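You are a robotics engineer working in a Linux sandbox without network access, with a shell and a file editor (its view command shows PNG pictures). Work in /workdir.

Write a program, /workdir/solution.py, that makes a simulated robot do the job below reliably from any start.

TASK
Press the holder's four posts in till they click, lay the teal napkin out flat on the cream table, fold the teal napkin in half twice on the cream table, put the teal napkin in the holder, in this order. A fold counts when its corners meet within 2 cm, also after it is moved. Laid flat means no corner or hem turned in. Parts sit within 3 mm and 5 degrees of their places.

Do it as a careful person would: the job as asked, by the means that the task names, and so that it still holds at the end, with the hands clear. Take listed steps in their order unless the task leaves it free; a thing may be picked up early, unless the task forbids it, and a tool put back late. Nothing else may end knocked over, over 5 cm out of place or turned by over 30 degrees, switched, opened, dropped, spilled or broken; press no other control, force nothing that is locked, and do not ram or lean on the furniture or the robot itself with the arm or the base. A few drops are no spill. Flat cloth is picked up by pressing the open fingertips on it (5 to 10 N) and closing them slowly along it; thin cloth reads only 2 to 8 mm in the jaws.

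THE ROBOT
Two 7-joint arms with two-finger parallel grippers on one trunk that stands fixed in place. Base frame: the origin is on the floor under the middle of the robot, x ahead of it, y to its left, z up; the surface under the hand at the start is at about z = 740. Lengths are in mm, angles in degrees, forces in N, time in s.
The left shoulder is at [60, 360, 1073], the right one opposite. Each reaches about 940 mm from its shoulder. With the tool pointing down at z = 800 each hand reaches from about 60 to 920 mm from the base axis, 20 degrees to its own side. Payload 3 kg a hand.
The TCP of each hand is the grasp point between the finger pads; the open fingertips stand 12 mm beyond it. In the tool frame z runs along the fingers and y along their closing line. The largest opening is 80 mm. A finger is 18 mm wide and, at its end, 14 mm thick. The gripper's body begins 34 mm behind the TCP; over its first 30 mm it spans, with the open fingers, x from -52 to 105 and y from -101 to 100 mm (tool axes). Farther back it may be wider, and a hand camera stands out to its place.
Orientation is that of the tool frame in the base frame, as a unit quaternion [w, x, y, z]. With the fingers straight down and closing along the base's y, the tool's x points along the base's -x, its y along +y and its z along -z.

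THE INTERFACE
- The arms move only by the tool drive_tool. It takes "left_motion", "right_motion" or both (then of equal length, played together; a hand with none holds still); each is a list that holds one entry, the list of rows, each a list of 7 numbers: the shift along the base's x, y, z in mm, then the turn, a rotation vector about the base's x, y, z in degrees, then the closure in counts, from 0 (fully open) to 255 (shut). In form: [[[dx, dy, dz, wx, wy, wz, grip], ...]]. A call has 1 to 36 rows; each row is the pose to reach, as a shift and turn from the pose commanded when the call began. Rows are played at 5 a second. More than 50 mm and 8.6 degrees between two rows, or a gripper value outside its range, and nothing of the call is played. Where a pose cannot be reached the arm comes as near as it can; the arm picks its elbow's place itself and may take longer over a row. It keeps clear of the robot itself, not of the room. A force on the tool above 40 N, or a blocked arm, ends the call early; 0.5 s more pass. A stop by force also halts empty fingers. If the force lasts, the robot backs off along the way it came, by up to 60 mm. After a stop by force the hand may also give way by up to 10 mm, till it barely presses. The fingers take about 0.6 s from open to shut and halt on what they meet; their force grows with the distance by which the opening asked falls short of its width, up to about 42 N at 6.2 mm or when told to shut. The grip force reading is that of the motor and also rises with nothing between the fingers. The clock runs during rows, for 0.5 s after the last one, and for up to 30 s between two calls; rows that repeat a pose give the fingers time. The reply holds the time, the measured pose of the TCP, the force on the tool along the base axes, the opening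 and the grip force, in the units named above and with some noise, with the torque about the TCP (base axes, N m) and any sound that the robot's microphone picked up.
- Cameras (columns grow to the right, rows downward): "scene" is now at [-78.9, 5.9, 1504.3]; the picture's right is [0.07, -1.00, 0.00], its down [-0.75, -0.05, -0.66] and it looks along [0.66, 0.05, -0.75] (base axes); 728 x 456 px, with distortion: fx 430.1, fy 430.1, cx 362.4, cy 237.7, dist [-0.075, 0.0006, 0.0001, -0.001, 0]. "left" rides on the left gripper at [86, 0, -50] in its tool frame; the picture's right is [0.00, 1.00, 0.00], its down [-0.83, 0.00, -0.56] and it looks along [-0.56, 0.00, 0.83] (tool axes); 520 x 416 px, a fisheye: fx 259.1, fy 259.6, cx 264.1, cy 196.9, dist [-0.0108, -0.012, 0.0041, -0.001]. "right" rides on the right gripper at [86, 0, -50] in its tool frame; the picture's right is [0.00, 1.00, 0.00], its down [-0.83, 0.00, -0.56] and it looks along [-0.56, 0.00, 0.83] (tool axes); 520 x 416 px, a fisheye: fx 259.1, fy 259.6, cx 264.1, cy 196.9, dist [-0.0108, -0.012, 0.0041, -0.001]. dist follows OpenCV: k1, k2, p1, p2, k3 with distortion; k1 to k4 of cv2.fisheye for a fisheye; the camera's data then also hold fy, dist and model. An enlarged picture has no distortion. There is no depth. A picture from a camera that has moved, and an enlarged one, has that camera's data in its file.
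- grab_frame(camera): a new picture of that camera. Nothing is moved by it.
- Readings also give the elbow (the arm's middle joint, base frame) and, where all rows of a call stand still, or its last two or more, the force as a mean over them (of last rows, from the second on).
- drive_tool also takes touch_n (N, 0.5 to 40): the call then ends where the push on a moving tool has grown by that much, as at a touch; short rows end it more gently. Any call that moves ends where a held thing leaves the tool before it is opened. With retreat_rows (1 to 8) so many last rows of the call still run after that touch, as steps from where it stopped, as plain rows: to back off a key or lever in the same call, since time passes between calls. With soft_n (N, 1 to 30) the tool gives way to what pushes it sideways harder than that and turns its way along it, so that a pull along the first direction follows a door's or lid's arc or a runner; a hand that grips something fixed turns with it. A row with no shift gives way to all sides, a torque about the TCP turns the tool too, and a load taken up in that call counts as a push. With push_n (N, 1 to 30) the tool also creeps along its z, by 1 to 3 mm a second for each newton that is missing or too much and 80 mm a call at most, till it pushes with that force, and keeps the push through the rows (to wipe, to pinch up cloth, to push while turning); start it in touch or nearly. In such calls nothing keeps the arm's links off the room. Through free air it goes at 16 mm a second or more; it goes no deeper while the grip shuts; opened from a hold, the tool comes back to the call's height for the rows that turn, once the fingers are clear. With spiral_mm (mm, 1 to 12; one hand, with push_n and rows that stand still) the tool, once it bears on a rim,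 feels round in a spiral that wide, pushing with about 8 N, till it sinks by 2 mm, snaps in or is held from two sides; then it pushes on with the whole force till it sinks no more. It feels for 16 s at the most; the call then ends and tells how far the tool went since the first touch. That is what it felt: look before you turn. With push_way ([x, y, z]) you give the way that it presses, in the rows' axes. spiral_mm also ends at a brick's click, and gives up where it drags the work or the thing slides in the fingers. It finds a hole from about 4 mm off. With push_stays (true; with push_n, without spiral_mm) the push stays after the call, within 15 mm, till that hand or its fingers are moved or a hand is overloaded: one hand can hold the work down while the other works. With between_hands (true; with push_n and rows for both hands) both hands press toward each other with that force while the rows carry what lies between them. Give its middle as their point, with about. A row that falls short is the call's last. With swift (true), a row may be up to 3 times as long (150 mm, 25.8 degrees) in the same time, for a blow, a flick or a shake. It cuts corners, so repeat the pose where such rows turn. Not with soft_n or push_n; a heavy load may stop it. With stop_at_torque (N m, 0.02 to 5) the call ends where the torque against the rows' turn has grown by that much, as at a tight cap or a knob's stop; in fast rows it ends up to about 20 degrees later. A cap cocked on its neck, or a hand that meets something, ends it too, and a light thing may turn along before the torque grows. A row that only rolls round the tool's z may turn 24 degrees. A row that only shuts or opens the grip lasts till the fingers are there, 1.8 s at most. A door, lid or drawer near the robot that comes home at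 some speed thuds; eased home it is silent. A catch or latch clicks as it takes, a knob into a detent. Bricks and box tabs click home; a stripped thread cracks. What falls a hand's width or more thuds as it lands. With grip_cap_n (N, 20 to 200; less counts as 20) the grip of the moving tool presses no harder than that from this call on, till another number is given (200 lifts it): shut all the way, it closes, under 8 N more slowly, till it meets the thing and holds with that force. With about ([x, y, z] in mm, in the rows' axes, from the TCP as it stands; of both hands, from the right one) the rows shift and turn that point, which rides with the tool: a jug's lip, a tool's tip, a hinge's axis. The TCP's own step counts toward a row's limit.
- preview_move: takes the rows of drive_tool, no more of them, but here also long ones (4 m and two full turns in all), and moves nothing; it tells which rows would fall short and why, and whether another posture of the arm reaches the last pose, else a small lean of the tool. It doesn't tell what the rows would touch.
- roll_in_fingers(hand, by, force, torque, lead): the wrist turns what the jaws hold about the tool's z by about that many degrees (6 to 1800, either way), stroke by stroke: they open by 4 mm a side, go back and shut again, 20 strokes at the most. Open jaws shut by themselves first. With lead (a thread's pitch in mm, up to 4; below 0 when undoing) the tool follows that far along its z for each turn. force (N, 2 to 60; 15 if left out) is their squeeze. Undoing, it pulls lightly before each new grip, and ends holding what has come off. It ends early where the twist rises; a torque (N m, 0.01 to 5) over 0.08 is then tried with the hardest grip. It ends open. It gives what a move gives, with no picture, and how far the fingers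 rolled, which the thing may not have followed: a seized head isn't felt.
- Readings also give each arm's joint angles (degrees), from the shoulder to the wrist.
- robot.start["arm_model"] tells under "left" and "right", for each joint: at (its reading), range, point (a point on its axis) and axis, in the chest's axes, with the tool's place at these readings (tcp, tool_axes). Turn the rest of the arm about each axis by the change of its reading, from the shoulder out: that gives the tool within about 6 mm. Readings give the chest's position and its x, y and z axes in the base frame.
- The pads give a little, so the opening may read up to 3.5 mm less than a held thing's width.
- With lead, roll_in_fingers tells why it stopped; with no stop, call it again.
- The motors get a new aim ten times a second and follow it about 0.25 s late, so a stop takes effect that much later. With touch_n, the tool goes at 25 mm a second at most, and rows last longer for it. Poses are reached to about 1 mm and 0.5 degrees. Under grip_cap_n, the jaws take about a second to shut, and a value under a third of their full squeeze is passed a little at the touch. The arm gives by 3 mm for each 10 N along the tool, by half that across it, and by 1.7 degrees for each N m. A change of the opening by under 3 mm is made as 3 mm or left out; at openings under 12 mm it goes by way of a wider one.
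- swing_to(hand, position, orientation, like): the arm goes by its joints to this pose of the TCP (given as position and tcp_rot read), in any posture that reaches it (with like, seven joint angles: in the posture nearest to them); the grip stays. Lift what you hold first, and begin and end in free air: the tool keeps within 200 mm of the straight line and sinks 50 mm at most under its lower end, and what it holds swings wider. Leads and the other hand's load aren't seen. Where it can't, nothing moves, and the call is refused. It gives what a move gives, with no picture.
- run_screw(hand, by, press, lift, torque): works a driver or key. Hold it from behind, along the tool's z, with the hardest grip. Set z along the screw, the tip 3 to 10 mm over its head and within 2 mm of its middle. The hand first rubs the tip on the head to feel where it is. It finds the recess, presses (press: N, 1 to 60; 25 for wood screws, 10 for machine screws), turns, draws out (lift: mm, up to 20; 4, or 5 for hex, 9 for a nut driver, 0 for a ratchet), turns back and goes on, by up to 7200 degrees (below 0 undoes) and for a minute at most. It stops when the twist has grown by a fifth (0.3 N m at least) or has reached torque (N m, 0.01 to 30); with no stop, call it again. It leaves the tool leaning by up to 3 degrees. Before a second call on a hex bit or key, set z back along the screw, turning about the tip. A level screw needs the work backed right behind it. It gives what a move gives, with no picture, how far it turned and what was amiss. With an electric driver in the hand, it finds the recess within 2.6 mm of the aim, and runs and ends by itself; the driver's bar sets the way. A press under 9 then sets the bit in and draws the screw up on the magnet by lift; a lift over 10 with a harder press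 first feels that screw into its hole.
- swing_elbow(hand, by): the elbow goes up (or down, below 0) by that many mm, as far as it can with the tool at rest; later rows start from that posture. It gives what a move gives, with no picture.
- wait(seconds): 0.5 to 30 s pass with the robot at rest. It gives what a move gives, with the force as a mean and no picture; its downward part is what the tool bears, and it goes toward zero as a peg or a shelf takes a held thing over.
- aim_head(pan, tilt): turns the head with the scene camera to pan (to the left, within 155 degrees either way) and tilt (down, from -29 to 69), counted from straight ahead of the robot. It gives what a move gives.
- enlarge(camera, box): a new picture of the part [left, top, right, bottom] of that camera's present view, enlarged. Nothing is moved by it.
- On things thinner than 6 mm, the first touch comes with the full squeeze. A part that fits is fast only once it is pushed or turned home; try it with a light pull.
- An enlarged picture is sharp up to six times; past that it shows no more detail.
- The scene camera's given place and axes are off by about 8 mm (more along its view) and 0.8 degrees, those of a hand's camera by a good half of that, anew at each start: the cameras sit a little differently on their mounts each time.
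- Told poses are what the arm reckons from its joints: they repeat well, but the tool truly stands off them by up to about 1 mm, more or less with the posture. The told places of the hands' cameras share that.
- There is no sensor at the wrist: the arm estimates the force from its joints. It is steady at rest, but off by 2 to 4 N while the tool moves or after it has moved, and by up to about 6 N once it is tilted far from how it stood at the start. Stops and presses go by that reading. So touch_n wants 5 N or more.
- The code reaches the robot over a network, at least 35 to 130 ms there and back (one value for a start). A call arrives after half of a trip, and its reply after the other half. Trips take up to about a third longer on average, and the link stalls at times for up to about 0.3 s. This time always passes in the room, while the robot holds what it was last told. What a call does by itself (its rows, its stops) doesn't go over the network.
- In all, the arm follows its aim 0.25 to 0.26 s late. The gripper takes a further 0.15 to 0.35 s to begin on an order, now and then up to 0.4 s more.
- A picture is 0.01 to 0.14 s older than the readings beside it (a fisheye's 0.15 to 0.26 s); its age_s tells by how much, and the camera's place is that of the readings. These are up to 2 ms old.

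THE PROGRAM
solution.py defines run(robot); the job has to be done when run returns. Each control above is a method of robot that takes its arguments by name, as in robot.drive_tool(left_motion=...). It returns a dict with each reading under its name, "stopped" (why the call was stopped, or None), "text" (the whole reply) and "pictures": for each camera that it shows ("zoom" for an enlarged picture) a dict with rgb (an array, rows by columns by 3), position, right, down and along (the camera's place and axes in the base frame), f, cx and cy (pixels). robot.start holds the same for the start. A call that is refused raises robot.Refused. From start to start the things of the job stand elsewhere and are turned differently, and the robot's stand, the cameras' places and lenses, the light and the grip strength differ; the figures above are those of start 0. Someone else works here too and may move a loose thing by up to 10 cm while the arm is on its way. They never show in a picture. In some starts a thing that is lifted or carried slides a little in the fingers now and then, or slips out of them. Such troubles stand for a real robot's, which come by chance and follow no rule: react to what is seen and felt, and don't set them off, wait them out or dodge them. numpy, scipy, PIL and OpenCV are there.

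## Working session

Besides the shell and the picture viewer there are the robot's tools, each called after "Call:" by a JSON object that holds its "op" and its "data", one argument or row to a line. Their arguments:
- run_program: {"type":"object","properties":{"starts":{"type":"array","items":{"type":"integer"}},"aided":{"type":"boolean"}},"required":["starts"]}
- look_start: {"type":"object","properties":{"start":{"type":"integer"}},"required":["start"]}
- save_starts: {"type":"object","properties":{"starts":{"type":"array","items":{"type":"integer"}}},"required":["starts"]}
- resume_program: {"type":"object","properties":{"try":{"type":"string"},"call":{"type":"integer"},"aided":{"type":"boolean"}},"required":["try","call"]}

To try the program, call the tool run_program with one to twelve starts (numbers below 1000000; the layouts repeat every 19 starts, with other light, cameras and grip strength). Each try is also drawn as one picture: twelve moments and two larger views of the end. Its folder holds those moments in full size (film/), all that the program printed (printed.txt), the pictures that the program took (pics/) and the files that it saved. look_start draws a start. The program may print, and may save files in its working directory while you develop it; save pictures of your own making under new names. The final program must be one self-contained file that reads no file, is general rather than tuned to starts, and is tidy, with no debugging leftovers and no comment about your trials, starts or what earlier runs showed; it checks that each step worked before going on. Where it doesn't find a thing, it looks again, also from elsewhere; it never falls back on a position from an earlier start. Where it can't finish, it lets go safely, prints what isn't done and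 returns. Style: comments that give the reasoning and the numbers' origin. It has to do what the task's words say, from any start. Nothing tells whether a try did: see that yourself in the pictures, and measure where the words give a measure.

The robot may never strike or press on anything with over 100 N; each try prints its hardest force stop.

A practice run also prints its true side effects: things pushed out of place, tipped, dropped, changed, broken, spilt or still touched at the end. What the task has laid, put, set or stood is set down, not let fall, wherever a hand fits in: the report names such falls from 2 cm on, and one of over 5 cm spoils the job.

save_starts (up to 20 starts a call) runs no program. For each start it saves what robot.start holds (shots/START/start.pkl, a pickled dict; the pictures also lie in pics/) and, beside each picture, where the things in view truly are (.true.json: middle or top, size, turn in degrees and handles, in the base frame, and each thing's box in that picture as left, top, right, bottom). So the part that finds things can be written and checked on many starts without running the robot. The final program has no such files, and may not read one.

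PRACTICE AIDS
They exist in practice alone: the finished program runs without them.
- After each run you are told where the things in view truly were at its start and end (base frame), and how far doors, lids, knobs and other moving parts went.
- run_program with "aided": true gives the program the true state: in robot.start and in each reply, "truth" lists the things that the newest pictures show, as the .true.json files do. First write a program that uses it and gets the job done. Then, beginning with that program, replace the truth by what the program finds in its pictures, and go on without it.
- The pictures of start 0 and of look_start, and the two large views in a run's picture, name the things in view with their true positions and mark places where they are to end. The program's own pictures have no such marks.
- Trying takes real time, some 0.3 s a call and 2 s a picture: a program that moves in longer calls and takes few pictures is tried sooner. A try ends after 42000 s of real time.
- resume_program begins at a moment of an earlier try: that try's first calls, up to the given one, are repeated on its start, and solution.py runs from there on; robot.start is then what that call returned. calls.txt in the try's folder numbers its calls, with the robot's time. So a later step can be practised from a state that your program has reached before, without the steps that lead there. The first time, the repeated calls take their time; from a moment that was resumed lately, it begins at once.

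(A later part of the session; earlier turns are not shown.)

View /workdir/v/a.png

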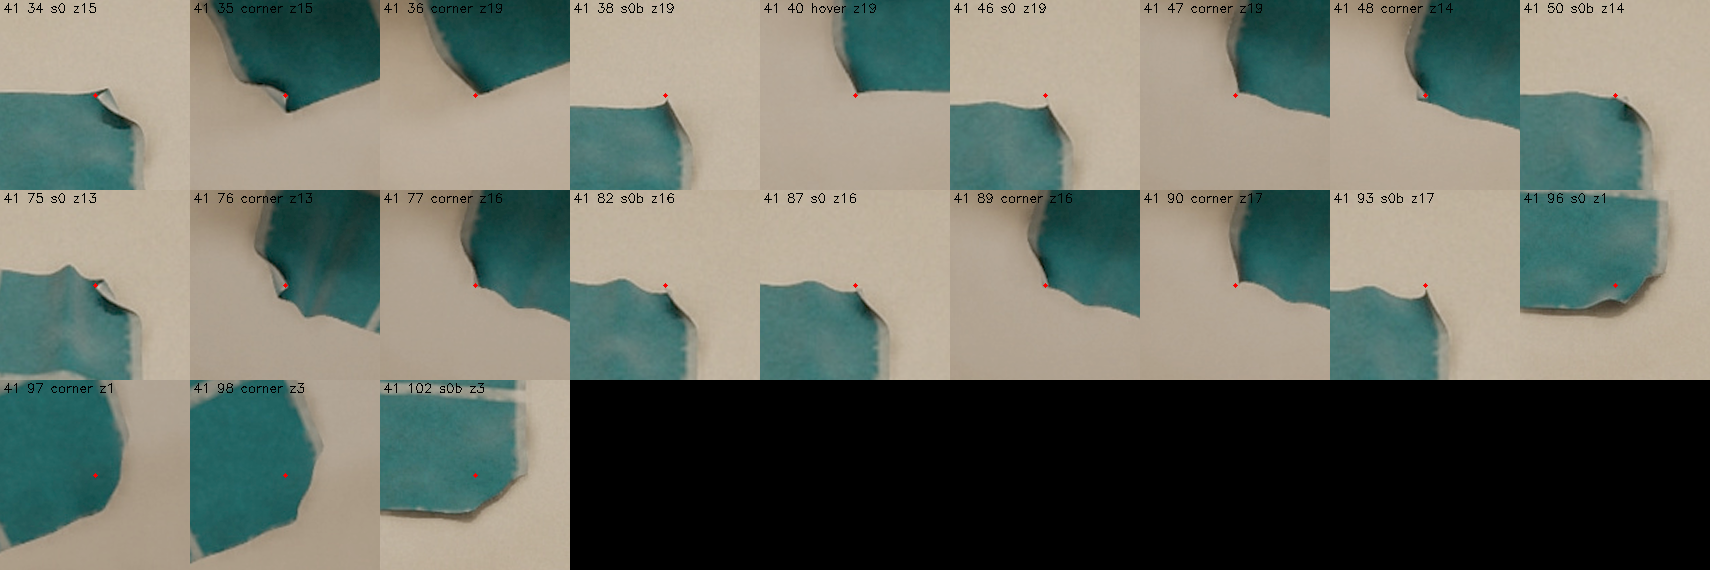

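```bash
cd /workdir && for r in 090_start8 091_start13 092_start13 094_start24; do echo == $r; awk '/^def run\(robot\)/{n++} n==2' runs/$r/solution.py | grep -v "^STATE" | head -32 | cut -c1-210; grep -vE "holder|mounts" runs/$r/log.txt | cut -c1-150 | tail -22; done
```

```text
== 090_start8
def run(robot):
    room = Room(robot); rig = room.rig
    k = 8 if rig.now["time_s"] < 320 else 13
    rig.mount.update({8: {'left': np.array([ 0.3,  0.1,  0.7,  2.9, -5.2,  0.8]), 'right': np.array([-0.2,  0.1,  0.4,  5.3,  1.9, -0.5]), 'scene': np.array([  0. ,   0.2,  -0.2,  -4.8,   0.8, -11.3])},
       13: {'left': np.array([ 0.2,  0.2,  0.2, -0.8, -0.5, -0.5]), 'right': np.array([-0.1, -0.4,  0.5,  1. , -0.3,  2.3]), 'scene': np.array([  0.5,   0.2,   0.3,  -0.3,   0.5, -10.8])}}[k])
    room.table = np.array([700., 20, 0]); room.park(); room.table = None; room.find_things()
    for h in HANDS: room.look(h)
    p = Posts(room); T = [np.array(t[0]) for t in devtruth(rig, "beech post") if t[1] < 5]
    room.seated = {i for i, h in enumerate(placed(HOLES, room.holder)) if any(dist(h, t[:2]) < 20 for t in T)}
    room.in_block = [i for i, h in enumerate(placed(SEATS, room.block)) if any(dist(h, t[:2]) < 20 for t in T)] * 2
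    log(room.seated, room.in_block); p.loose = True
    p.run(); room.slide_holder(room.holder if room.home is None else room.home); room.park()
   block [541.  384.2 -21.9] [50 10 44 10]
   post [470.9 410.9] score [0.76, 0.83]
  grip left <[470.9 410.9 785. ] yaw -47 lean [ 0. -0.]> w 14.1 t 761.0
  seat offset [-0.8  1.7]
  peck <[432.  63. 781.] yaw -39 lean [-0.1  0.1]> [431.9  62.4 781.3] [-0.6  0.8  7.5] t 773.7
   post [431.2  62.8] score [0.7, 0.76]
  grip right <[431.2  62.8 782. ] yaw 49 lean [0. 0.]> w 13.7 t 790.3
  aim right [ 664.7 -114.3] [ 1.1 -0.9] True [([664.0, -115.0, 837.0], 0, -127.0)] <[ 664.3 -114.2  843.9] yaw 112 lean [ 0.  -0.6]>
  peck <[ 666.  -114.7  799. ] yaw 22 lean [-0.4 -0.1]> [ 665.5 -114.6  790.1] [-0.2  0.3  1. ] t 824.6
  push 12 <[ 665.5 -114.6  786.9] yaw 22 lean [-0.7 -0.2]> [-4.4 -1.6 12.6] t 826.1
      stop: stopped in row 1 (right hand): the force on the tool changed by as much as was asked; the commanded pose now l {'right': <[ 665.8 -114.   
  push 30 <[ 667.4 -113.8  826.3] yaw 22 lean [ 0.6 -0.1]> [-7.8 -2.5 30.9] t 834.3
  push 12 <[ 665.8 -113.9  786.1] yaw 112 lean [-0.  -0.4]> [-4.7 -1.5 11.5] t 850.5
      stop: stopped in row 1 (right hand): the force on the tool changed by as much as was asked; the commanded pose now l {'right': <[ 665.9 -113.4  
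      heard snap 859.0
  push 30 <[ 667.4 -112.8  825.4] yaw 112 lean [ 0.5 -0.2]> [-7.5 -2.7 29.1] t 859.0
   post [ 424.4 -157.3] score [0.72, 0.8]
  grip right <[ 424.4 -157.3  792. ] yaw 24 lean [0. 0.]> w 14.1 t 876.9
    slid <[ 427.4 -155.8  792. ] yaw 24 lean [0. 0.]> <[ 545.6 -209.5  792. ] yaw 34 lean [0. 0.]> [-5.2  0.2  1.5] [-0.21, -0.07, 0.11]
   post [ 765.9 -108.2] score [0.75, 0.77]
  grip right <[ 765.9 -108.2  792. ] yaw 22 lean [0. 0.]> w 13.7 t 901.4
    slid <[ 766.9 -109.7  792. ] yaw 22 lean [0. 0.]> <[ 773.6 -128.5  792. ] yaw 17 lean [0. 0.]> [-1.5  3.3  0.7] [-0.28, 0.02, 0.01]
== 091_start13
def run(robot):
    room = Room(robot); rig = room.rig
    k = 8 if rig.now["time_s"] < 320 else 13
    rig.mount.update({8: {'left': np.array([ 0.3,  0.1,  0.7,  2.9, -5.2,  0.8]), 'right': np.array([-0.2,  0.1,  0.4,  5.3,  1.9, -0.5]), 'scene': np.array([  0. ,   0.2,  -0.2,  -4.8,   0.8, -11.3])},
       13: {'left': np.array([ 0.2,  0.2,  0.2, -0.8, -0.5, -0.5]), 'right': np.array([-0.1, -0.4,  0.5,  1. , -0.3,  2.3]), 'scene': np.array([  0.5,   0.2,   0.3,  -0.3,   0.5, -10.8])}}[k])
    room.table = np.array([700., 20, 0]); room.park(); room.table = None; room.find_things()
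    for h in HANDS: room.look(h)
    p = Posts(room); T = [np.array(t[0]) for t in devtruth(rig, "beech post") if t[1] < 5]
    room.seated = {i for i, h in enumerate(placed(HOLES, room.holder)) if any(dist(h, t[:2]) < 20 for t in T)}
    room.in_block = [i for i, h in enumerate(placed(SEATS, room.block)) if any(dist(h, t[:2]) < 20 for t in T)] * 2
    log(room.seated, room.in_block); p.loose = True
    p.run(); room.slide_holder(room.holder if room.home is None else room.home); room.park()
      stop: stopped in row 4 (left hand): the force on the tool passed its limit at 58 N (the readings are from after the  {'left': <[581.1 256.9 792.
    slid <[588.3 253.4 792. ] yaw -11 lean [0. 0.]> <[597.1 313.  792. ] yaw -11 lean [0. 0.]> [-4.4 -3.4  1.8] [-0.03, -0.19, -0.01]
   post [580.9 256.8] score [0.74, 0.78]
  grip left <[580.9 256.8 792. ] yaw -11 lean [0. 0.]> w 13.8 t 3142.6
      stop: stopped in row 4 (left hand): the force on the tool passed its limit at 66 N (the readings are from after the  {'left': <[580.8 257.8 791.
    slid <[587.7 253.8 792. ] yaw -11 lean [0. 0.]> <[597.1 313.  792. ] yaw -11 lean [0. 0.]> [-2.  -4.8  2.5] [0.19, -0.15, -0.01]
   post [580.3 257.5] score [0.75, 0.79]
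  grip left <[580.3 257.5 792. ] yaw -11 lean [0. 0.]> w 13.8 t 3166.8
      stop: stopped in row 4 (left hand): the force on the tool passed its limit at 53 N (the readings are from after the  {'left': <[579.8 257.9 792.
    slid <[586.8 254.5 792. ] yaw -11 lean [0. 0.]> <[597.1 313.  792. ] yaw -11 lean [0. 0.]> [-4.3 -3.1  0.2] [-0.11, -0.36, -0.11]
   post [580.1 257.9] score [0.75, 0.79]
  grip left <[580.1 257.9 792. ] yaw -11 lean [0. 0.]> w 13.8 t 3189.3
      stop: stopped in row 4 (left hand): the force on the tool passed its limit at 49 N (the readings are from after the  {'left': <[580.2 258.  792.
    slid <[586.3 254.7 792. ] yaw -11 lean [0. 0.]> <[597.1 313.  792. ] yaw -11 lean [0. 0.]> [-3.2 -6.1  0.1] [-0.05, -0.45, -0.03]
   post [579.8 258.1] score [0.74, 0.78]
  grip left <[579.8 258.1 792. ] yaw -11 lean [0. 0.]> w 13.8 t 3209.9
      stop: stopped in row 4 (left hand): the force on the tool passed its limit at 57 N (the readings are from after the  {'left': <[579.1 258.4 792.
    slid <[586.3 255.1 792. ] yaw -11 lean [0. 0.]> <[597.1 313.  792. ] yaw -11 lean [0. 0.]> [-3.4 -4.5  0.8] [0.08, -0.22, -0.18]
   post [579.3 258.5] score [0.75, 0.8]
  grip left <[579.3 258.5 792. ] yaw -11 lean [0. 0.]> w 13.8 t 3233.7
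      stop: stopped in row 4 (left hand): the force on the tool passed its limit at 61 N (the readings are from after the  {'left': <[579.5 258.3 792.
    slid <[585.3 255.8 792. ] yaw -11 lean [0. 0.]> <[597.1 313.  792. ] yaw -11 lean [0. 0.]> [-4.  -1.8  0.5] [-0.09, -0.31, -0.21]
== 092_start13
def run(robot):
    room = Room(robot); rig = room.rig
    k = 8 if rig.now["time_s"] < 320 else 13
    rig.mount.update({8: {'left': np.array([ 0.3,  0.1,  0.7,  2.9, -5.2,  0.8]), 'right': np.array([-0.2,  0.1,  0.4,  5.3,  1.9, -0.5]), 'scene': np.array([  0. ,   0.2,  -0.2,  -4.8,   0.8, -11.3])},
       13: {'left': np.array([ 0.2,  0.2,  0.2, -0.8, -0.5, -0.5]), 'right': np.array([-0.1, -0.4,  0.5,  1. , -0.3,  2.3]), 'scene': np.array([  0.5,   0.2,   0.3,  -0.3,   0.5, -10.8])}}[k])
    room.table = np.array([700., 20, 0]); room.park(); room.table = None; room.find_things()
    for h in HANDS: room.look(h)
    p = Posts(room); T = [np.array(t[0]) for t in devtruth(rig, "beech post") if t[1] < 5]
    room.seated = {i for i, h in enumerate(placed(HOLES, room.holder)) if any(dist(h, t[:2]) < 20 for t in T)}
    room.in_block = [i for i, h in enumerate(placed(SEATS, room.block)) if any(dist(h, t[:2]) < 20 for t in T)] * 2
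    log(room.seated, room.in_block); p.loose = True
    p.run(); room.slide_holder(room.holder if room.home is None else room.home); room.park()
   post [596.5 345.6] score [0.34, 0.34]
   bar [844. 434. 120.] 0.02
   bar [1122.  534.    0.] 0.0
   bar [810. -94.  30.] 0.0
   bar [ 782.  -106.    82.5] 0.39
   lying [798.1 -96.9 255.5] 0.29 crease 0.9 1.4 yellow -0.24
   post [ 747.2 -102.3] score [0.2, 0.28]
   upright [ 747.2 -102.3] 0.2 -0.33
   lying [ 784.9 -100.3  256.5] 0.28 crease 0.9 1.6 yellow -0.25
   post [732.  -77.5] score [0.26, 0.3]
   upright [732.  -77.5] 0.26 -0.35
   post [731.7 -73. ] score [0.26, 0.31]
   upright [731.7 -73. ] 0.26 -0.42
  examine [ 782.  -106.    82.5] [(np.float64(0.0), True, array([ 784.9, -100.3,  256.5]), 758.0)] [([613.0, -279.0, 779.0], 0, 107.0), ([762.0, -191.
   bar [742.  -94.  157.5] 0.12
   bar [668. -66. 165.] 0.26
   bar [576.  -28.  112.5] 0.0
   bar [ 530.  -486.   172.5] 0.03
   block [673.  352.8   4.7] [50 10 49 10]
   post [728.7 368.4] score [0.18, 0.33]
   block [673.5 352.7   4.7] [50  9 46  9]
   post [695.9 354.3] score [0.34, 0.34]
== 094_start24
def run(robot):
    room=Room(robot); restore(room); room.in_block=[]; n=Napkin(room); H=n.hands; rig=n.rig; o=n.see('s0'); k=3
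    C=corners(rig); out=unit(C[k,:2]-C[:,:2].mean(0)); place=C[k,:2]; P0.append(place)
    hand,way=H.stroke(place,out); home=way[0].at_height(TRAVEL_Z); room.travel(hand,home,opening=0.0); H.pinches={hand:None}
    c=peek(n,hand,k,'start',home)
    def over(c,end=4.):
        P=lambda s,g: Pose(at(c[:2]+s*out,TOUCH_Z+g),way[0].yaw)
        rig.go({hand:P(-30,12)},speed=100); rig.follow({hand:[P(-30,8),P(end,8),P(end,1.2)]},speed=25,rest=1)
        rig.look(hand); log('   under finger',corners(rig)[k],rig.pose(hand).p,rig.force(hand))
    over(c); c=peek(n,hand,k,'short',home)
    over(c); rig.wait(25); c=peek(n,hand,k,'25 s',home)
    rig.wait(20); c=peek(n,hand,k,'later',home)
    over(c); H.press(10,[hand]); c=peek(n,hand,k,'10 N',home)
    over(c); H.press(10,[hand]); rig.wait(15); c=peek(n,hand,k,'10 N 15 s',home)
    over(c,-2); H.press(28,[hand]); rig.wait(10); c=peek(n,hand,k,'28 N 10 s',home)
    rig.wait(20); c=peek(n,hand,k,'later',home)


SEE s0 [696.  71.  90.] 369 338 fill 0.949 cell 0.48 area 118 C 2 | open 0.88 top 756 hems 298 357 280 361 diag 460 462 z [741 752 742 754] t 800
start [530. 250. 754.] out 0.0 t 805.4
   under finger [525. 254. 740.] [527.9 253.2 753.7] [-0.4  1.   3.1]
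short [530. 249. 753.] out -0.8 t 813.7
   under finger [525. 254. 740.] [528.3 252.2 753.9] [0.  0.3 0.7]
25 s [530. 249. 753.] out -0.8 t 847.4
later [530. 249. 753.] out -0.8 t 870.3
   under finger [525. 254. 740.] [527.  252.2 753.5] [-0.5 -0.4  2.7]
10 N [531. 249. 753.] out -1.4 t 880.0
   under finger [525. 254. 740.] [528.5 252.6 753.3] [-0.4  0.3  5.3]
10 N 15 s [531. 249. 753.] out -1.4 t 905.5
   under finger [526. 254. 740.] [532.3 247.3 753.6] [1.2 0.9 2.5]
28 N 10 s [531. 249. 753.] out -1.4 t 925.6
later [531. 249. 753.] out -1.4 t 948.5
```

```bash
cd /workdir && /tmp/mk.sh 088_start11 z46.py <<'E'
def run(robot):
    room=Room(robot); restore(room); room.in_block=[1,2,3]; n=Napkin(room)
    up(n,n.see("s0"))
    path(n,[(0,350),(-60,305),(-40,300),(-10,255),(30,190),(90,130)],80,rest=15); hv(n,'tuck')
    path(n,[(-40,330),(0,430)],120,rest=6); hv(n,'hang')
    shake(n,[(100,0),(100,0),(-45,0),(-110,0),(-110,0),(35,0),(120,0),(120,0),(-25,0),(-110,0),(-110,0),(35,0),(120,0),(120,0),(-25,0),(-110,0),(-110,0)])
    shake(n,[(50,130),(100,130),(50,0),(-90,0),(-50,130),(80,130),(50,0),(-90,0),(-50,130),(80,130),(50,0),(-90,0)])
E
```

```text
2583 lines
```

Call:
{"op": "resume_program", "data": {
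  "try": "088_start11",
  "call": 213,
  "aided": true
}}

```text
start 11: the program ran to its end; ended at 404 s after 36 calls; force stops 0; side effects: nh napkin is still touched; picture: runs/105_start11/film.png
truly, at the start (base frame, mm): napkin holder middle [669.0, -214.0, 749.0], turned -94.0 degrees; beech post middle [608.0, 372.0, 778.0], turned -101.0 degrees; beech post middle [657.0, 362.0, 778.0], turned -101.0 degrees; beech post middle [706.0, 352.0, 778.0], turned -101.0 degrees; beech post middle [755.0, 342.0, 778.0], turned -101.0 degrees; teal napkin middle [649.0, 181.0, 763.0], its own corners [[565.0, 176.0, 741.0], [666.0, 65.0, 741.0], [644.0, 150.0, 794.0], [603.0, 307.0, 741.0]], 20% lying open; cream table top [770.0, 20.0, 740.0], turned -90.0 degrees; holder top [669.0, -214.0, 758.0], turned -94.0 degrees; drilled block middle [682.0, 357.0, 749.0], turned -101.0 degrees
truly, at the end (base frame, mm): napkin holder middle [658.0, -333.0, 749.0], turned -92.0 degrees; beech post middle [608.0, 373.0, 778.0], turned -101.0 degrees; beech post middle [657.0, 363.0, 778.0], turned -101.0 degrees; beech post middle [706.0, 354.0, 778.0], turned -99.0 degrees; beech post middle [661.0, -211.0, 779.0], turned -120.0 degrees; teal napkin middle [671.0, 100.0, 1137.0], its own corners [[681.0, 296.0, 971.0], [651.0, 244.0, 1294.0], [644.0, -65.0, 1275.0], [664.0, -68.0, 957.0]], 13% lying open; cream table top [770.0, 20.0, 740.0], turned -90.0 degrees; holder top [658.0, -333.0, 758.0], turned -92.0 degrees
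```

```bash
cd /workdir && /tmp/last.sh hang,tuck,swing,rest "6 0.95"
```

```text
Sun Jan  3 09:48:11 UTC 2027
SEE s0 #0 [665. 76. 0.] 379 363 fill 0.936 cell [0.74, 0.93, 0.95] area 129 C 3 | open 0.97 top 755 hems 369 370 364 352 diag 525 504 z [742 752 741 741] t 350
 shift left [-4.5 3. ] 0.97
 end left [-2.5 4.3] [(1, 2, 4)]
 shift right [-3. 0.] 0.97
 end right [-0.8 0.2] [(2, 2, 2)]
 pinch <[476.5 233.8 752.9] yaw 0 lean [-6. -0.]> <[478.2 -76.3 752. ] yaw 0> off [ 1.3 0.2 -0. ] [ 1.9 0.1 -0.1] F [5.9 7.2] w [1.8, 1.8] t 365.8
 @held 265 [1.8, 1.8] [[364, 59, -31], [-3, 16, -19], [-3, -266, -29], [358, -306, -30]]
 taut 266 286 [-3.6 1.6] [-2.4 -0.5]
tuck [1.8, 1.8] [[-76, 202, -141], [-1, 158, -17], [-3, -156, -21], [-87, -168, -141]] t 381.5
hang [1.8, 1.8] [[33, 200, -343], [0, 158, -19], [-3, -156, -21], [27, -166, -344]] t 386.6
swing [1.8, 1.8] [[83, 185, -341], [4, 156, -22], [0, -150, -29], [96, -149, -337]] t 394.7
rest [1.8, 1.8] [[22, 200, -343], [1, 158, -18], [-3, -152, -25], [9, -165, -343]] t 397.9
swing [1.8, 1.8] [[39, 207, -336], [2, 157, -12], [-5, -152, -30], [15, -155, -348]] t 400.4
rest [1.8, 1.8] [[32, 210, -335], [2, 158, -12], [-4, -151, -31], [16, -154, -349]] t 403.6
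```

View /workdir/v/a.png

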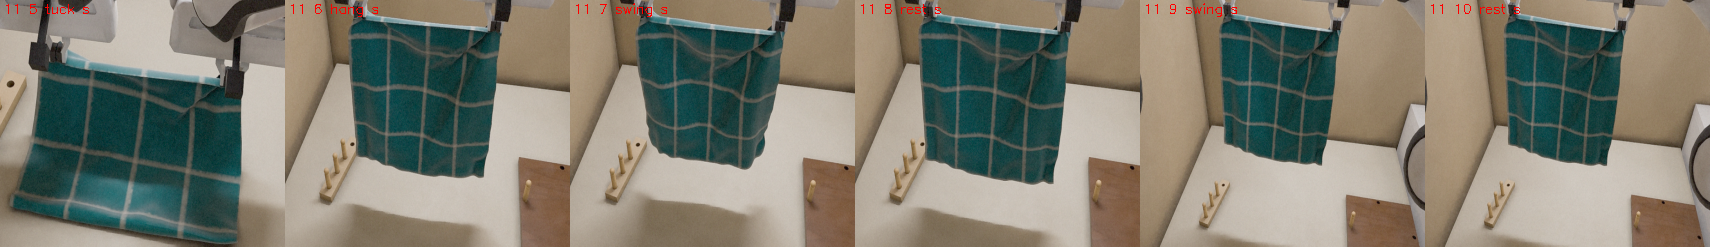

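```bash
cd /workdir && wc -l src/[a-h]_*.py && cat src/g_napkin.py | sed -n 1,420p
```

```text
   381 src/a_core.py
   296 src/b_vision.py
   313 src/c_room.py
   464 src/d_posts.py
   171 src/e_shape.py
   361 src/f_cloth.py
   473 src/g_napkin.py
    19 src/h_main.py
  2478 total
# ---- Steps 2 to 4: the napkin ----

STRETCHES = (420.0, 380.0, 340.0)   # corners are held about 320 apart along a hem, 450 across the middle
EDGE_LOOP = 50.0        # how much of the folded napkin is in the jaws when they hold its edge
SLANT = -60.0           # the way in which the first fold is laid; both arms still reach round it
LIP = 8.0               # the first fold leaves so much of the lower half showing, for a finger to bear on
TEAL_AREA = (NAPKIN - LINE) ** 2
POINTED = 46.0          # 14 mm behind its tip an open corner is 30 to 39 wide, one that is turned in over 50
PASSABLE, ASKEW = 20.0, 50.0
NEAREST_X = 310.0       # the hands fold up no closer to the trunk
LOW_REACH = 810.0       # from the shoulder, with as much lean as keeps the hand's camera off the table
# By what the napkin is held: how far it then trails, how deep it hangs, and (way to go, height) at the end of laying it.
LANDING = ((55, 32), (22, 9), (0, 8))
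LAYS = {"tip": (440.0, 415.0, LANDING), "tips": (345.0, 318.0, LANDING), "crease": (165.0, 165.0, LANDING),
        "hem": (370.0, 355.0, ((70, 50), (0, 30))), "flip": (370.0, 355.0, ((70, 50), (0, 18)))}
RIM_TILT, RIM_JAWS, RIM_IN = 10, 52.0, 4.0  # DEV


class Napkin:
    """Lays the napkin flat, folds it twice and puts it in the holder."""

    def __init__(self, room):
        self.room, self.rig, self.hands = room, room.rig, Hands(room)
        self.near, self.far = room.table[0] + np.array([-0.5, 0.5]) * TABLE_SIZE[0]
        self.laid = None    # where the hands last let go, and the way they were going
        self.tried = []     # (hand, place) of the pinches made so far
        self.chance = np.random.default_rng(0)

    @property
    def spot(self):
        """Where the napkin is folded: at 655 mm both wrists are well bent, if the far wall leaves room."""
        x = min(655.0, self.room.table[0] + 35)
        return np.array([x, max(x - 575, self.room.table[1] + 32)])     # the holder needs the room on its right

    def clear_lane(self):
        """Slides the holder to the table's right edge; the work is done between it and the block."""
        room = self.room
        room.slide_holder(np.array([750.0, room.table[1] - TABLE_SIZE[1] / 2 + 142,
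                                    90 * round(room.holder[2] / 90)]), 15.0, 8.0)
        room.refind_block()
        right = placed(rectangle(HOLDER_SIDE, HOLDER_SIDE), room.holder)[:, 1].max()
        left = placed(rectangle(*BLOCK_SIZE), room.block)[:, 1].min()
        room.lane = min(right + 280, max((right + left) / 2, left - 225))
        log("lane", round(self.room.lane), "near", round(self.near), "between", round(right), round(left)); dump_state(room)  # DEV

    def see(self, tag="", level=TABLE_Z + 2):
        """The napkin's outline from the head, which turns if it has to search."""
        room = self.room
        room.park()
        for aim in HEAD_AIMS:
            view, cream = room.look_from(aim), room.cream["scene"]
            rough = Outline(view, cream, room.table, level)
            if rough.found:
                low, high = rough.points.min(0) - 60, rough.points.max(0) + 60
                view = self.rig.enlarge(view, [(x, y, level) for x in (low[0], high[0]) for y in (low[1], high[1])])
                outline = Outline(view, cream, room.table, level)
                if outline.found:
                    keep(room, tag, view); log("SEE", tag, "#%d" % (len(SAVED) - 1), outline.box.round(), round(outline.length), round(outline.width), "fill", round(outline.fill, 3), "cell", outline.cells[[15, 7, 3]].round(2).tolist(), "area", round(outline.area / 1000), "C", sum(t.true for t in outline.tips), told(self.rig), "t", round(self.rig.now["time_s"]))  # DEV
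                    return outline
        raise Trouble("the napkin is not to be seen")

    def sight(self, outline, pinches, poses):
        """Hovers, and returns each hand's view and the shift that it calls for; None if that fails."""
        if not self.hands.hover(pinches, poses):
            log("  hover failed", self.hands.poses())  # DEV
            return None
        views, shifts = {}, {}
        for hand, pinch in pinches.items():
            view, cream = self.room.look(hand), self.room.cream[hand]
            shift, agreement = outline.shift_to(view, cream, pinch.place)
            keep(self.room, "hover", view, hand); log("  shift", hand, shift, round(agreement, 2))  # DEV
            if agreement < 0.3:     # it has been moved; flat cloth in its place scores 0.8 and more, a heap 0.5
                return None
            found = pinch.corner and find_corner(view, cream, pinch.corner[0] + shift, *pinch.corner[1:], 26.0)
            if pinch.corner: log("  end", hand, found and found[0] - pinch.corner[0], found and near_truth(self.rig, found[0], *pinch.corner[1:]))  # DEV
            views[hand], shifts[hand] = view, found[0] - pinch.corner[0] if found else shift
        return views, shifts

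    def lay_way(self, hold, end, ahead, grip):
        """The way that lays the hanging cloth down behind the hands, which stop at `end`.

        Where there is room, the hem first touches on a slope of 1 in 3, so it trails and cannot tuck
        under; from then on the hands go ahead faster than they sink, which draws the cloth straight.
        """
        (length, hang, last), angle = LAYS[grip], wrap(angle_of(ahead), 180)
        for lead in (140, 110, 80, 55, 30, 10, -15, -30)[0 if hold.gap else 3:]:
            start = end - (length + lead) * ahead
            if start[0] > NEAREST_X and self.hands.passable([hold.poses(start, TOUCH_Z + hang + 35, angle)]):
                break
        marks = ((length + lead, hang + 35), (length + lead, hang + 5), (length - 25, hang - 55)) + last
        return [hold.poses(end - back * ahead, TOUCH_Z + z, angle) for back, z in marks]

    # -- laying it flat --

    def open_corner(self, place, out):
        """Looks at the corner near that place and brushes it if it is blunt; returns where it is, and if it is pointed."""
        room = self.room
        for brushed in (False, True):
            stroke = self.hands.stroke(place, out)
            if stroke is None:
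                log("  no stroke", place)  # DEV
                break
            hand, lookout, way = stroke
            room.park([OTHER[hand]])
            room.travel(hand, lookout, rest=1)
            view = room.look(hand)
            found = find_tip(view, room.cream[hand], place, out)
            keep(room, "corner", view, hand); log("  corner", hand, place.astype(int), found and (found[0].astype(int), found[1]), corner_truth(self.rig, view, place))  # DEV
            if found is None:
                break
            way, place = [pose.moved(at(found[0] - place, 0)) for pose in way], found[0]
            if found[1] < POINTED:
                return place, True
            if brushed or not all(room.clear(hand, pose, 0.0) for pose in way):
                break
            room.travel(hand, way[0].at_height(TRAVEL_Z))
            self.hands.brush(hand, way)
        return place, False

    def trailed(self, place):
        """How far behind the hands a place lay when they last let go."""
        return 0.0 if self.laid is None else (self.laid[0] - place) @ self.laid[1]

    def lay_flat(self):
        """Takes the napkin up and lays it down till it lies flat, and returns its outline."""
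        creased, grip = 0, None
        for _ in range(45):
            outline = self.see("s0")
            if outline.area > 0.72 * TEAL_AREA and outline.fill > 0.83:
                # Corners that were held by their tips may have turned under; a brush would set that crease.
                every = grip in ("hem", "flip") or outline.cells[15] > 0.78 and outline.area > 0.96 * TEAL_AREA
                corners = [self.open_corner(tip.place, out) for tip, out in sorted(outline.corners(), key=lambda c: c[1][1])
                           if tip.opening < 135 and (every or self.trailed(tip.place) > 190)]
                blunt = [place for place, pointed in corners if not pointed]
                outline = self.see("s0b")
                # A hem turned in leaves its cells under 0.7; ridges left by the fingers take them to 0.72 at worst.
                if (len(corners) == 4 and not blunt and outline.cells[15] > 0.7 and outline.fill > 0.935
                        and outline.area > 0.955 * TEAL_AREA):
                    log('FLAT')  # DEV
                    return outline
                for tip in outline.tips:
                    tip.blunt = any(dist(tip.place, place) < 45 for place in blunt)
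                # What stays turned in after hanging free is creased under; face down, it can be brushed open.
                tucked = outline.area > 0.85 * TEAL_AREA and any(self.trailed(place) > 190 for place in blunt)
                creased += 3 * tucked + (grip == "hem")
                log(" blunt", [b.astype(int) for b in blunt], "creased", creased)  # DEV
            for _, grip, pinches, way in self.moves(outline):
                flip = creased >= {"hem": 3, "tips": 9, "tip": np.inf}[grip]
                grip = "flip" if flip and grip == "hem" else grip
                if self.spread(outline, grip, pinches, -way if flip else way):
                    if flip: log(" flipped")  # DEV
                    creased *= not flip
                    break
            else:
                raise Trouble("no part of the napkin can be reached")
        raise Trouble("the napkin would not lie flat")

    def tip_worth(self, tip):
        """How likely a tip is one of the napkin's corners; they hang lowest, so they trail when it is laid down."""
        if tip.blunt:
            return 0.0
        return ((3.0 if tip.true else np.interp(tip.opening, (60, 100, 140), (1.6, 1.0, 0.2)))
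                + np.interp(self.trailed(tip.place), (70, 220), (0, 2)))

    def pair_worth(self, outline, a, b):
        """How likely two tips are the ends of one hem; from those the napkin hangs flat."""
        span, line = dist(a.place, b.place), unit(b.place - a.place)
        worth = self.tip_worth(a) + self.tip_worth(b) + np.interp(span, (150, 340, 390, 430), (0, 1.5, 1.5, -3))
        # Between opposite corners the outline is much longer than a hem.
        worth += np.interp(abs(wrap(a.along - b.along, outline.girth)), (400, 480), (0, -5))
        # A true corner's hems run off at 135 degrees to its way out.
        return worth + sum(np.interp(tip.out @ way, (-0.96, -0.86, -0.5, -0.2), (-2, 1.5, 1.5, 0))
                           for tip, way in ((a, line), (b, -line)) if tip.true)

    def tip_pinch(self, tip):
        """A corner buckles best along a hem. A blunt tip may be a corner that is turned in; the pinch keeps behind that."""
        depth = 48 if tip.blunt else 38 if tip.true else np.interp(tip.opening, (100, 115), (38, 48))
        return Pinch(tip.place - depth * tip.out, angle_of(tip.out) + 45, free=True)

    def moves(self, outline):
        """(worth, grip, pinches, way along x) of the ways to take the napkin up and lay it down more open.

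        An edge is drawn the way it faces, so the cloth doesn't turn over in the fingers.
        """
        moves = [(self.tip_worth(tip) - dist(tip.place, SHOULDER[hand][:2]) / 300, "tip", {hand: self.tip_pinch(tip)}, -1)
                 for tip in outline.tips for hand in HANDS]
        for left, right in itertools.permutations(outline.tips, 2):
            span, angle = dist(left.place, right.place), wrap(angle_of(left.place - right.place) - 90)
            pinches = {"left": self.tip_pinch(left), "right": self.tip_pinch(right)}
            # The arms need more room when one hand is behind the other, and most with the right one ahead.
            if (not -60 < angle < 100 or dist(*(pinch.place for pinch in pinches.values()))
                    < np.interp(angle, (-60, -30, 35, 60), (260, 165, 165, 210))):
                continue
            worth = self.pair_worth(outline, left, right) - abs(angle) / 50
            way = 1 if ((left.place + right.place) / 2 - outline.middle) @ heading(angle) > 0 else -1
            whole = outline.wholeness(left.place, right.place) if 315 < span < 390 else 0.0
            moves.append((worth + 4 * whole, "tips", pinches, way))
            if whole > 0.5 and all(tip.opening < 122 and not tip.blunt for tip in (left, right)):
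                rakes = {hand: hem_pinch(tip.place, -way * heading(angle), -SIDE[hand] * heading(angle + 90))
                         for hand, tip in zip(HANDS, (left, right))}
                moves.append((worth + 3 + 8 * whole, "hem", rakes, way))

        def rank(move):     # a pinch that has left the cloth where it was is not worth making again and again
            repeats = sum(hand in move[2] and dist(place, move[2][hand].place) < 12 for hand, place in self.tried[-12:])
            return repeats - move[0] - 0.6 * self.chance.random()

        return sorted(moves, key=rank)

    def spread(self, outline, grip, pinches, way):
        """Takes the napkin up by those pinches, draws it taut and lays it down; False if no way is found."""
        hands, lane, high = self.hands, self.room.lane, TOUCH_Z + LAYS[grip][1] + 35
        # A single tip is drawn aslant, so that it and the corner that trails each come to lie on one hand's side.
        ahead, middle = heading(130) if grip == "tip" else way * heading(0), np.array([600.0, lane])

        def end(hold):      # either way, the near hem then lies where the left hand can lift it high
            if way < 0:
                return np.array([max(self.near + 22, 425) + 25 * (grip != "hem"), lane + 160 * (grip == "tip")])
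            reach = SHOULDER["right"][0] + math.sqrt(LOW_REACH ** 2 - (lane - hold.gap / 2 - SHOULDER["right"][1]) ** 2)
            return np.array([min(reach, max(815, self.near + 400), self.far - 125), lane])

        def lift(hold):
            return hold.lift_way(middle, high)

        def lay(hold, gap=0.0):
            hold.gap = hold.gap and max(hold.gap, gap)
            return [hold.poses(middle, high)] + self.lay_way(hold, end(hold), ahead, grip)

        poses = hands.plan(pinches, lambda hold: lift(hold) + lay(hold, STRETCHES[-1] if grip == "tips" else 295))
        if poses is None:
            return False
        log(" move", grip, way, {h: p.place.astype(int) for h, p in pinches.items()})  # DEV
        self.tried += [(hand, pinch.place) for hand, pinch in pinches.items()]
        sights = self.sight(outline, pinches, poses)
        if sights is None:
            return True
        poses = shifted(poses, sights[1])
        hands.pinch(poses)
        for hand, pose in poses.items():
            deeper = pose.moved(at(12 * unit(outline.middle - pose.p[:2]), 0))
            if not hands.holds(hand) and pinches[hand].free and self.room.clear(hand, deeper, 56.0):
                hands.pinch({hand: deeper}, 56.0)
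        if all(map(hands.holds, poses)) and hands.carry(lift(Hold(hands.poses())), 200):
            hands.untwist()
            if grip == "tips":
                hands.draw_taut(next((gap for gap in STRETCHES if hands.passable(lay(Hold(hands.poses()), gap))), 320), 8.0)
            else:
                hands.draw_taut(Hold(hands.poses()).gap + 40, 3.0)
            log("  hang", round(Hold(hands.poses()).gap), [self.rig.width(h) for h in poses])  # DEV
            self.laid, down = (end(Hold(hands.poses())), ahead), lay(Hold(hands.poses()))
            if hands.carry(down[1:2], 150, rest=4) and hands.carry(down[2:], 150) and grip == "hem":
                hands.iron_out()
                return True
        hands.let_go()
        return True

    # -- folding --

    def take_edge(self, outline, facing, length, pinch_at, route):
        """Takes up the edge that faces about that way by its ends, if a route then leads on; True if both hands hold."""
        out, reach = outline.side(facing)
        along = {hand: SIDE[hand] * np.sign(out[0]) * left_of(-out) for hand in HANDS}
        pinches = {hand: pinch_at(outline.box[:2] + reach * out - length / 2 * along[hand], -out, along[hand]) for hand in HANDS}
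        poses = self.hands.plan(pinches, route)
        sights = poses and self.sight(outline, pinches, poses)
        if not sights:
            log("  no edge", poses, {h: self.hands.stances(h, p) for h, p in pinches.items()})  # DEV
            return False
        return self.take(shifted(poses, sights[1]),
                         {hand: level_grid(pinch.corner[0] + sights[1][hand], -out, along[hand], (4, 20), (8, 34))
                          for hand, pinch in pinches.items() if pinch.step})

    def take(self, poses, patches):
        """Pinches, and lets go again unless all hold and each hand sees its patch of table bared of every layer."""
        hands = self.hands
        held = hands.pinch(poses)
        probe(hands, "held")  # DEV
        for hand, patch in patches.items():
            left_behind = teal_in(self.room.look(hand), self.room.cream[hand], patch).mean()
            log("  left behind", hand, round(left_behind, 2))  # DEV
            held = held and left_behind < 1.3
        if not held:
            hands.shift(-18 * UP, speed=40)
            hands.let_go()
        return held

    def arc(self, hold, hem, ahead, foot):
        """The last quarter of a fold, up to 30 mm over the lower half, which lies `ahead` of its hem.

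        The fingertips end `foot` short of that hem, and keep inside the circle that would draw the cloth taut.
        """
        marks = [[NAPKIN / 2, 4] + (NAPKIN / 2 - foot - slack) * heading(turn)
                 for turn, slack in ((102, 26), (119, 26), (135, 22), (151, 12), (164, 10))] + [(foot + 1, 30)]
        return [hold.poses(hem + s * ahead, TOUCH_Z + z, wrap(angle_of(ahead), 180)) for s, z in marks]

    def fold_over(self, way, hem, ahead, foot, spans):
        """Goes that way and on along the arc; True if the hands still hold at its end.

        The hands' cameras see where the lower half's corners have come to lie, and the arc is set by that.
        They are to end {hand: span} to each side of the middle between the hands.
        """
        hands, hold = self.hands, Hold(self.hands.poses())
        for part, speed in ((slice(0, 3), 140), (slice(3, 4), 100)):
            if not hands.carry(way + self.arc(hold, hem, ahead, foot)[part], speed, rest=2):
                return False
            way, line, middles = [], np.sign(ahead[0]) * left_of(ahead), {}
            for hand in HANDS:
                view, out = self.room.look(hand), SIDE[hand] * line
                found = find_corner(view, self.room.cream[hand], hem + spans[hand] * out, ahead, -out, 50.0)
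                keep(self.room, "arc", view, hand); log("  lying", hand, found and ((found[0] - spans[hand] * out - hem) @ np.array([ahead, line]).T, near_truth(self.rig, found[0], ahead, -out)))  # DEV
                if found is not None:
                    middles[hand] = found[0] - spans[hand] * out
            if len(middles) == 2:
                # The ends are a span apart along the line, so what they differ by square to it is the hem's turn.
                ahead = unit(ahead - line * ((middles["left"] - middles["right"]) @ ahead) / sum(spans.values()))
            hem = np.mean(list(middles.values()), 0) if middles else hem
        return hands.carry(self.arc(hold, hem, ahead, foot)[4:], 70)

    def fold_first(self, outline):
        """Lifts the napkin by its near hem, lays its lower half down aslant, and comes back over that.

        Aslant, because the hands can't stand behind each other as close as the second fold would need.
        """
        hands, ahead, foot = self.hands, heading(SLANT), HEM_INSET + 3 + LIP
        hem, hang = self.spot - NAPKIN / 4 * ahead, NAPKIN - HEM_INSET
        # The lower hem is drawn along the table for 100 mm before more of the cloth comes down, so it trails.
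        # More than half is laid down; rolling that back keeps the upper half taut.
        marks = ((-50, hang - 28), (25, hang - 72), (NAPKIN / 2 + 38, hang - NAPKIN / 2 - 58))

        def lead(hold):
            return next((s for s in (-140, -120, -100) if hold.poses(hem + s * ahead, TOUCH_Z + hang + 35, SLANT)), -80)

        def run_up(hold):
            return [hold.poses(hem + s * ahead, TOUCH_Z + z, SLANT) for s, z in ((lead(hold), hang + 8), *marks)]

        def lift(hold):
            return hold.lift_way(hem + lead(hold) * ahead, TOUCH_Z + hang + 35, SLANT)

        def route(hold):    # the cameras have to be on the side of the lower hem
            return max(map(abs, hold.yaws.values())) < 45 and lift(hold) + run_up(hold) + self.arc(hold, hem, ahead, foot)

        if self.take_edge(outline, 180, NAPKIN, hem_pinch, route):
            if hands.carry(lift(Hold(hands.poses())), 180):
                hands.untwist()
                hands.draw_taut(Hold(hands.poses()).gap + 40, 3.0)
                probe(hands, "hang")  # DEV
                if self.fold_over(run_up(Hold(hands.poses())), hem, ahead, foot, dict.fromkeys(HANDS, NAPKIN / 2)):
                    return hands.iron_out()
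            hands.let_go()

    def fold_second(self, outline):
        """Lifts the strip by its middle, so that it hangs doubled, and lays it down.

        An end of two layers could only be taken by a deep loop, which would leave its corners creased.
        The left fingers stand on their edges on the lower layer's lip; the upper one rises with that.
        """
        hands, ahead = self.hands, outline.side(0)[0]
        line, angle = left_of(ahead), angle_of(ahead)
        rim = outline.box[:2] + outline.width / 2 * line
        pinches = {"left": Pinch(rim - 9 * line, angle + 90, RIM_JAWS, tilts=(RIM_TILT, 15, 7), tilt=RIM_TILT),
                   "right": Pinch(rim - 172 * line, angle + 90, RIM_JAWS, tilts=(0, 6, 12, -6))}

        def lift(hold):
            return hold.lift_way(self.spot - 100 * ahead, TOUCH_Z + LAYS["crease"][1] + 35, angle)

        def route(hold):
            return heading(hold.yaws["left"] + hold.angle) @ line < 0 and lift(hold) + self.lay_way(hold, self.spot, ahead, "crease")

        poses = hands.plan(pinches, route)
        sights = poses and self.sight(outline, pinches, poses)
        if not sights:
            log("  no middle", poses)  # DEV
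            return
        views, shifts = sights

        def edge(hand, guess, inward):
            return find_edge(views[hand], self.room.cream[hand], guess, inward)

        # Each camera sees both ends; they face each other, so their errors cancel.
        ends = [[edge(hand, outline.box[:2] - way * NAPKIN / 2 * ahead, way * ahead) for way in (1, -1)] for hand in HANDS]
        along = [(near - far) / 2 for near, far in ends if None not in (near, far)] or [shifts["left"] @ ahead]
        across = edge("left", rim, -line)
        rim += np.mean(along) * ahead + (shifts["left"] @ line if across is None else -across) * line
        heel = poses["left"].p + poses["left"].rot @ [FINGER[0] / 2, 0, TIP]
        C = corners(self.rig); log("  middle", ends, across, shifts["left"] @ np.array([ahead, line]).T, C is not None and ((C[:, :2] - rim) @ np.array([ahead, line]).T).round().astype(int).tolist())  # DEV
        if self.take(shifted(poses, dict.fromkeys(HANDS, rim - RIM_IN * line - heel[:2])),
                     {"left": level_grid(rim, -line, ahead, (10, 22), (-8, 8))}):
            hold = Hold(hands.poses())
            down = self.lay_way(hold, self.spot, ahead, "crease")
            if hands.carry(lift(hold) + down[:1], 120, rest=4):
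                probe(hands, "hang")  # DEV
                hands.carry(down[1:], 90)
                probe(hands, "down")  # DEV
            hands.let_go()

    def strip_misfit(self, outline):
        """About how far the corners are from meeting: each half sticks out by half of it."""
        return max(abs(outline.length - 367), 2 * abs(outline.width - 189), 400 * (0.945 - outline.fill))

    def square_misfit(self, outline):
        return max(2 * abs(outline.length - 192), abs(outline.width - 180), 400 * (0.945 - outline.fill))

    # -- into the holder --

    def fetch_holder(self, outline):
        """Slides the holder to where both hands reach it, just to the right of the folded napkin."""
        room = self.room
        room.slide_holder(np.array([580.0, outline.points[:, 1].min() - 155, 90 * round(room.holder[2] / 90)]), 10.0, 10.0)

    def load(self, outline):
        """Takes the folded napkin by its far edge, which is the second crease, and lays it down between the posts."""
        hands, holder = self.hands, self.room.holder
        angle, hang = wrap(holder[2], 90), NAPKIN / 2 - EDGE_LOOP
        # The corners pass 15 mm over the posts; at the end the hands' bodies are just over them.
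        marks = ((-95, hang + 70), (-100, hang + 8), (-60, hang - 15), (-10, 75), (30, 36), (NAPKIN / 4 - EDGE_LOOP, 22))

        def route(hold):
            lay = [hold.poses(holder[:2] + s * heading(angle), HOLDER_Z + TIP + z, angle) for s, z in marks]
            high = HOLDER_Z + TIP + marks[0][1]
            over = hold.lift_way(holder[:2] + marks[0][0] * heading(angle), high, angle)
            return [poses and {h: pose.at_height(high) for h, pose in poses.items()} for poses in over] + lay[1:]
```

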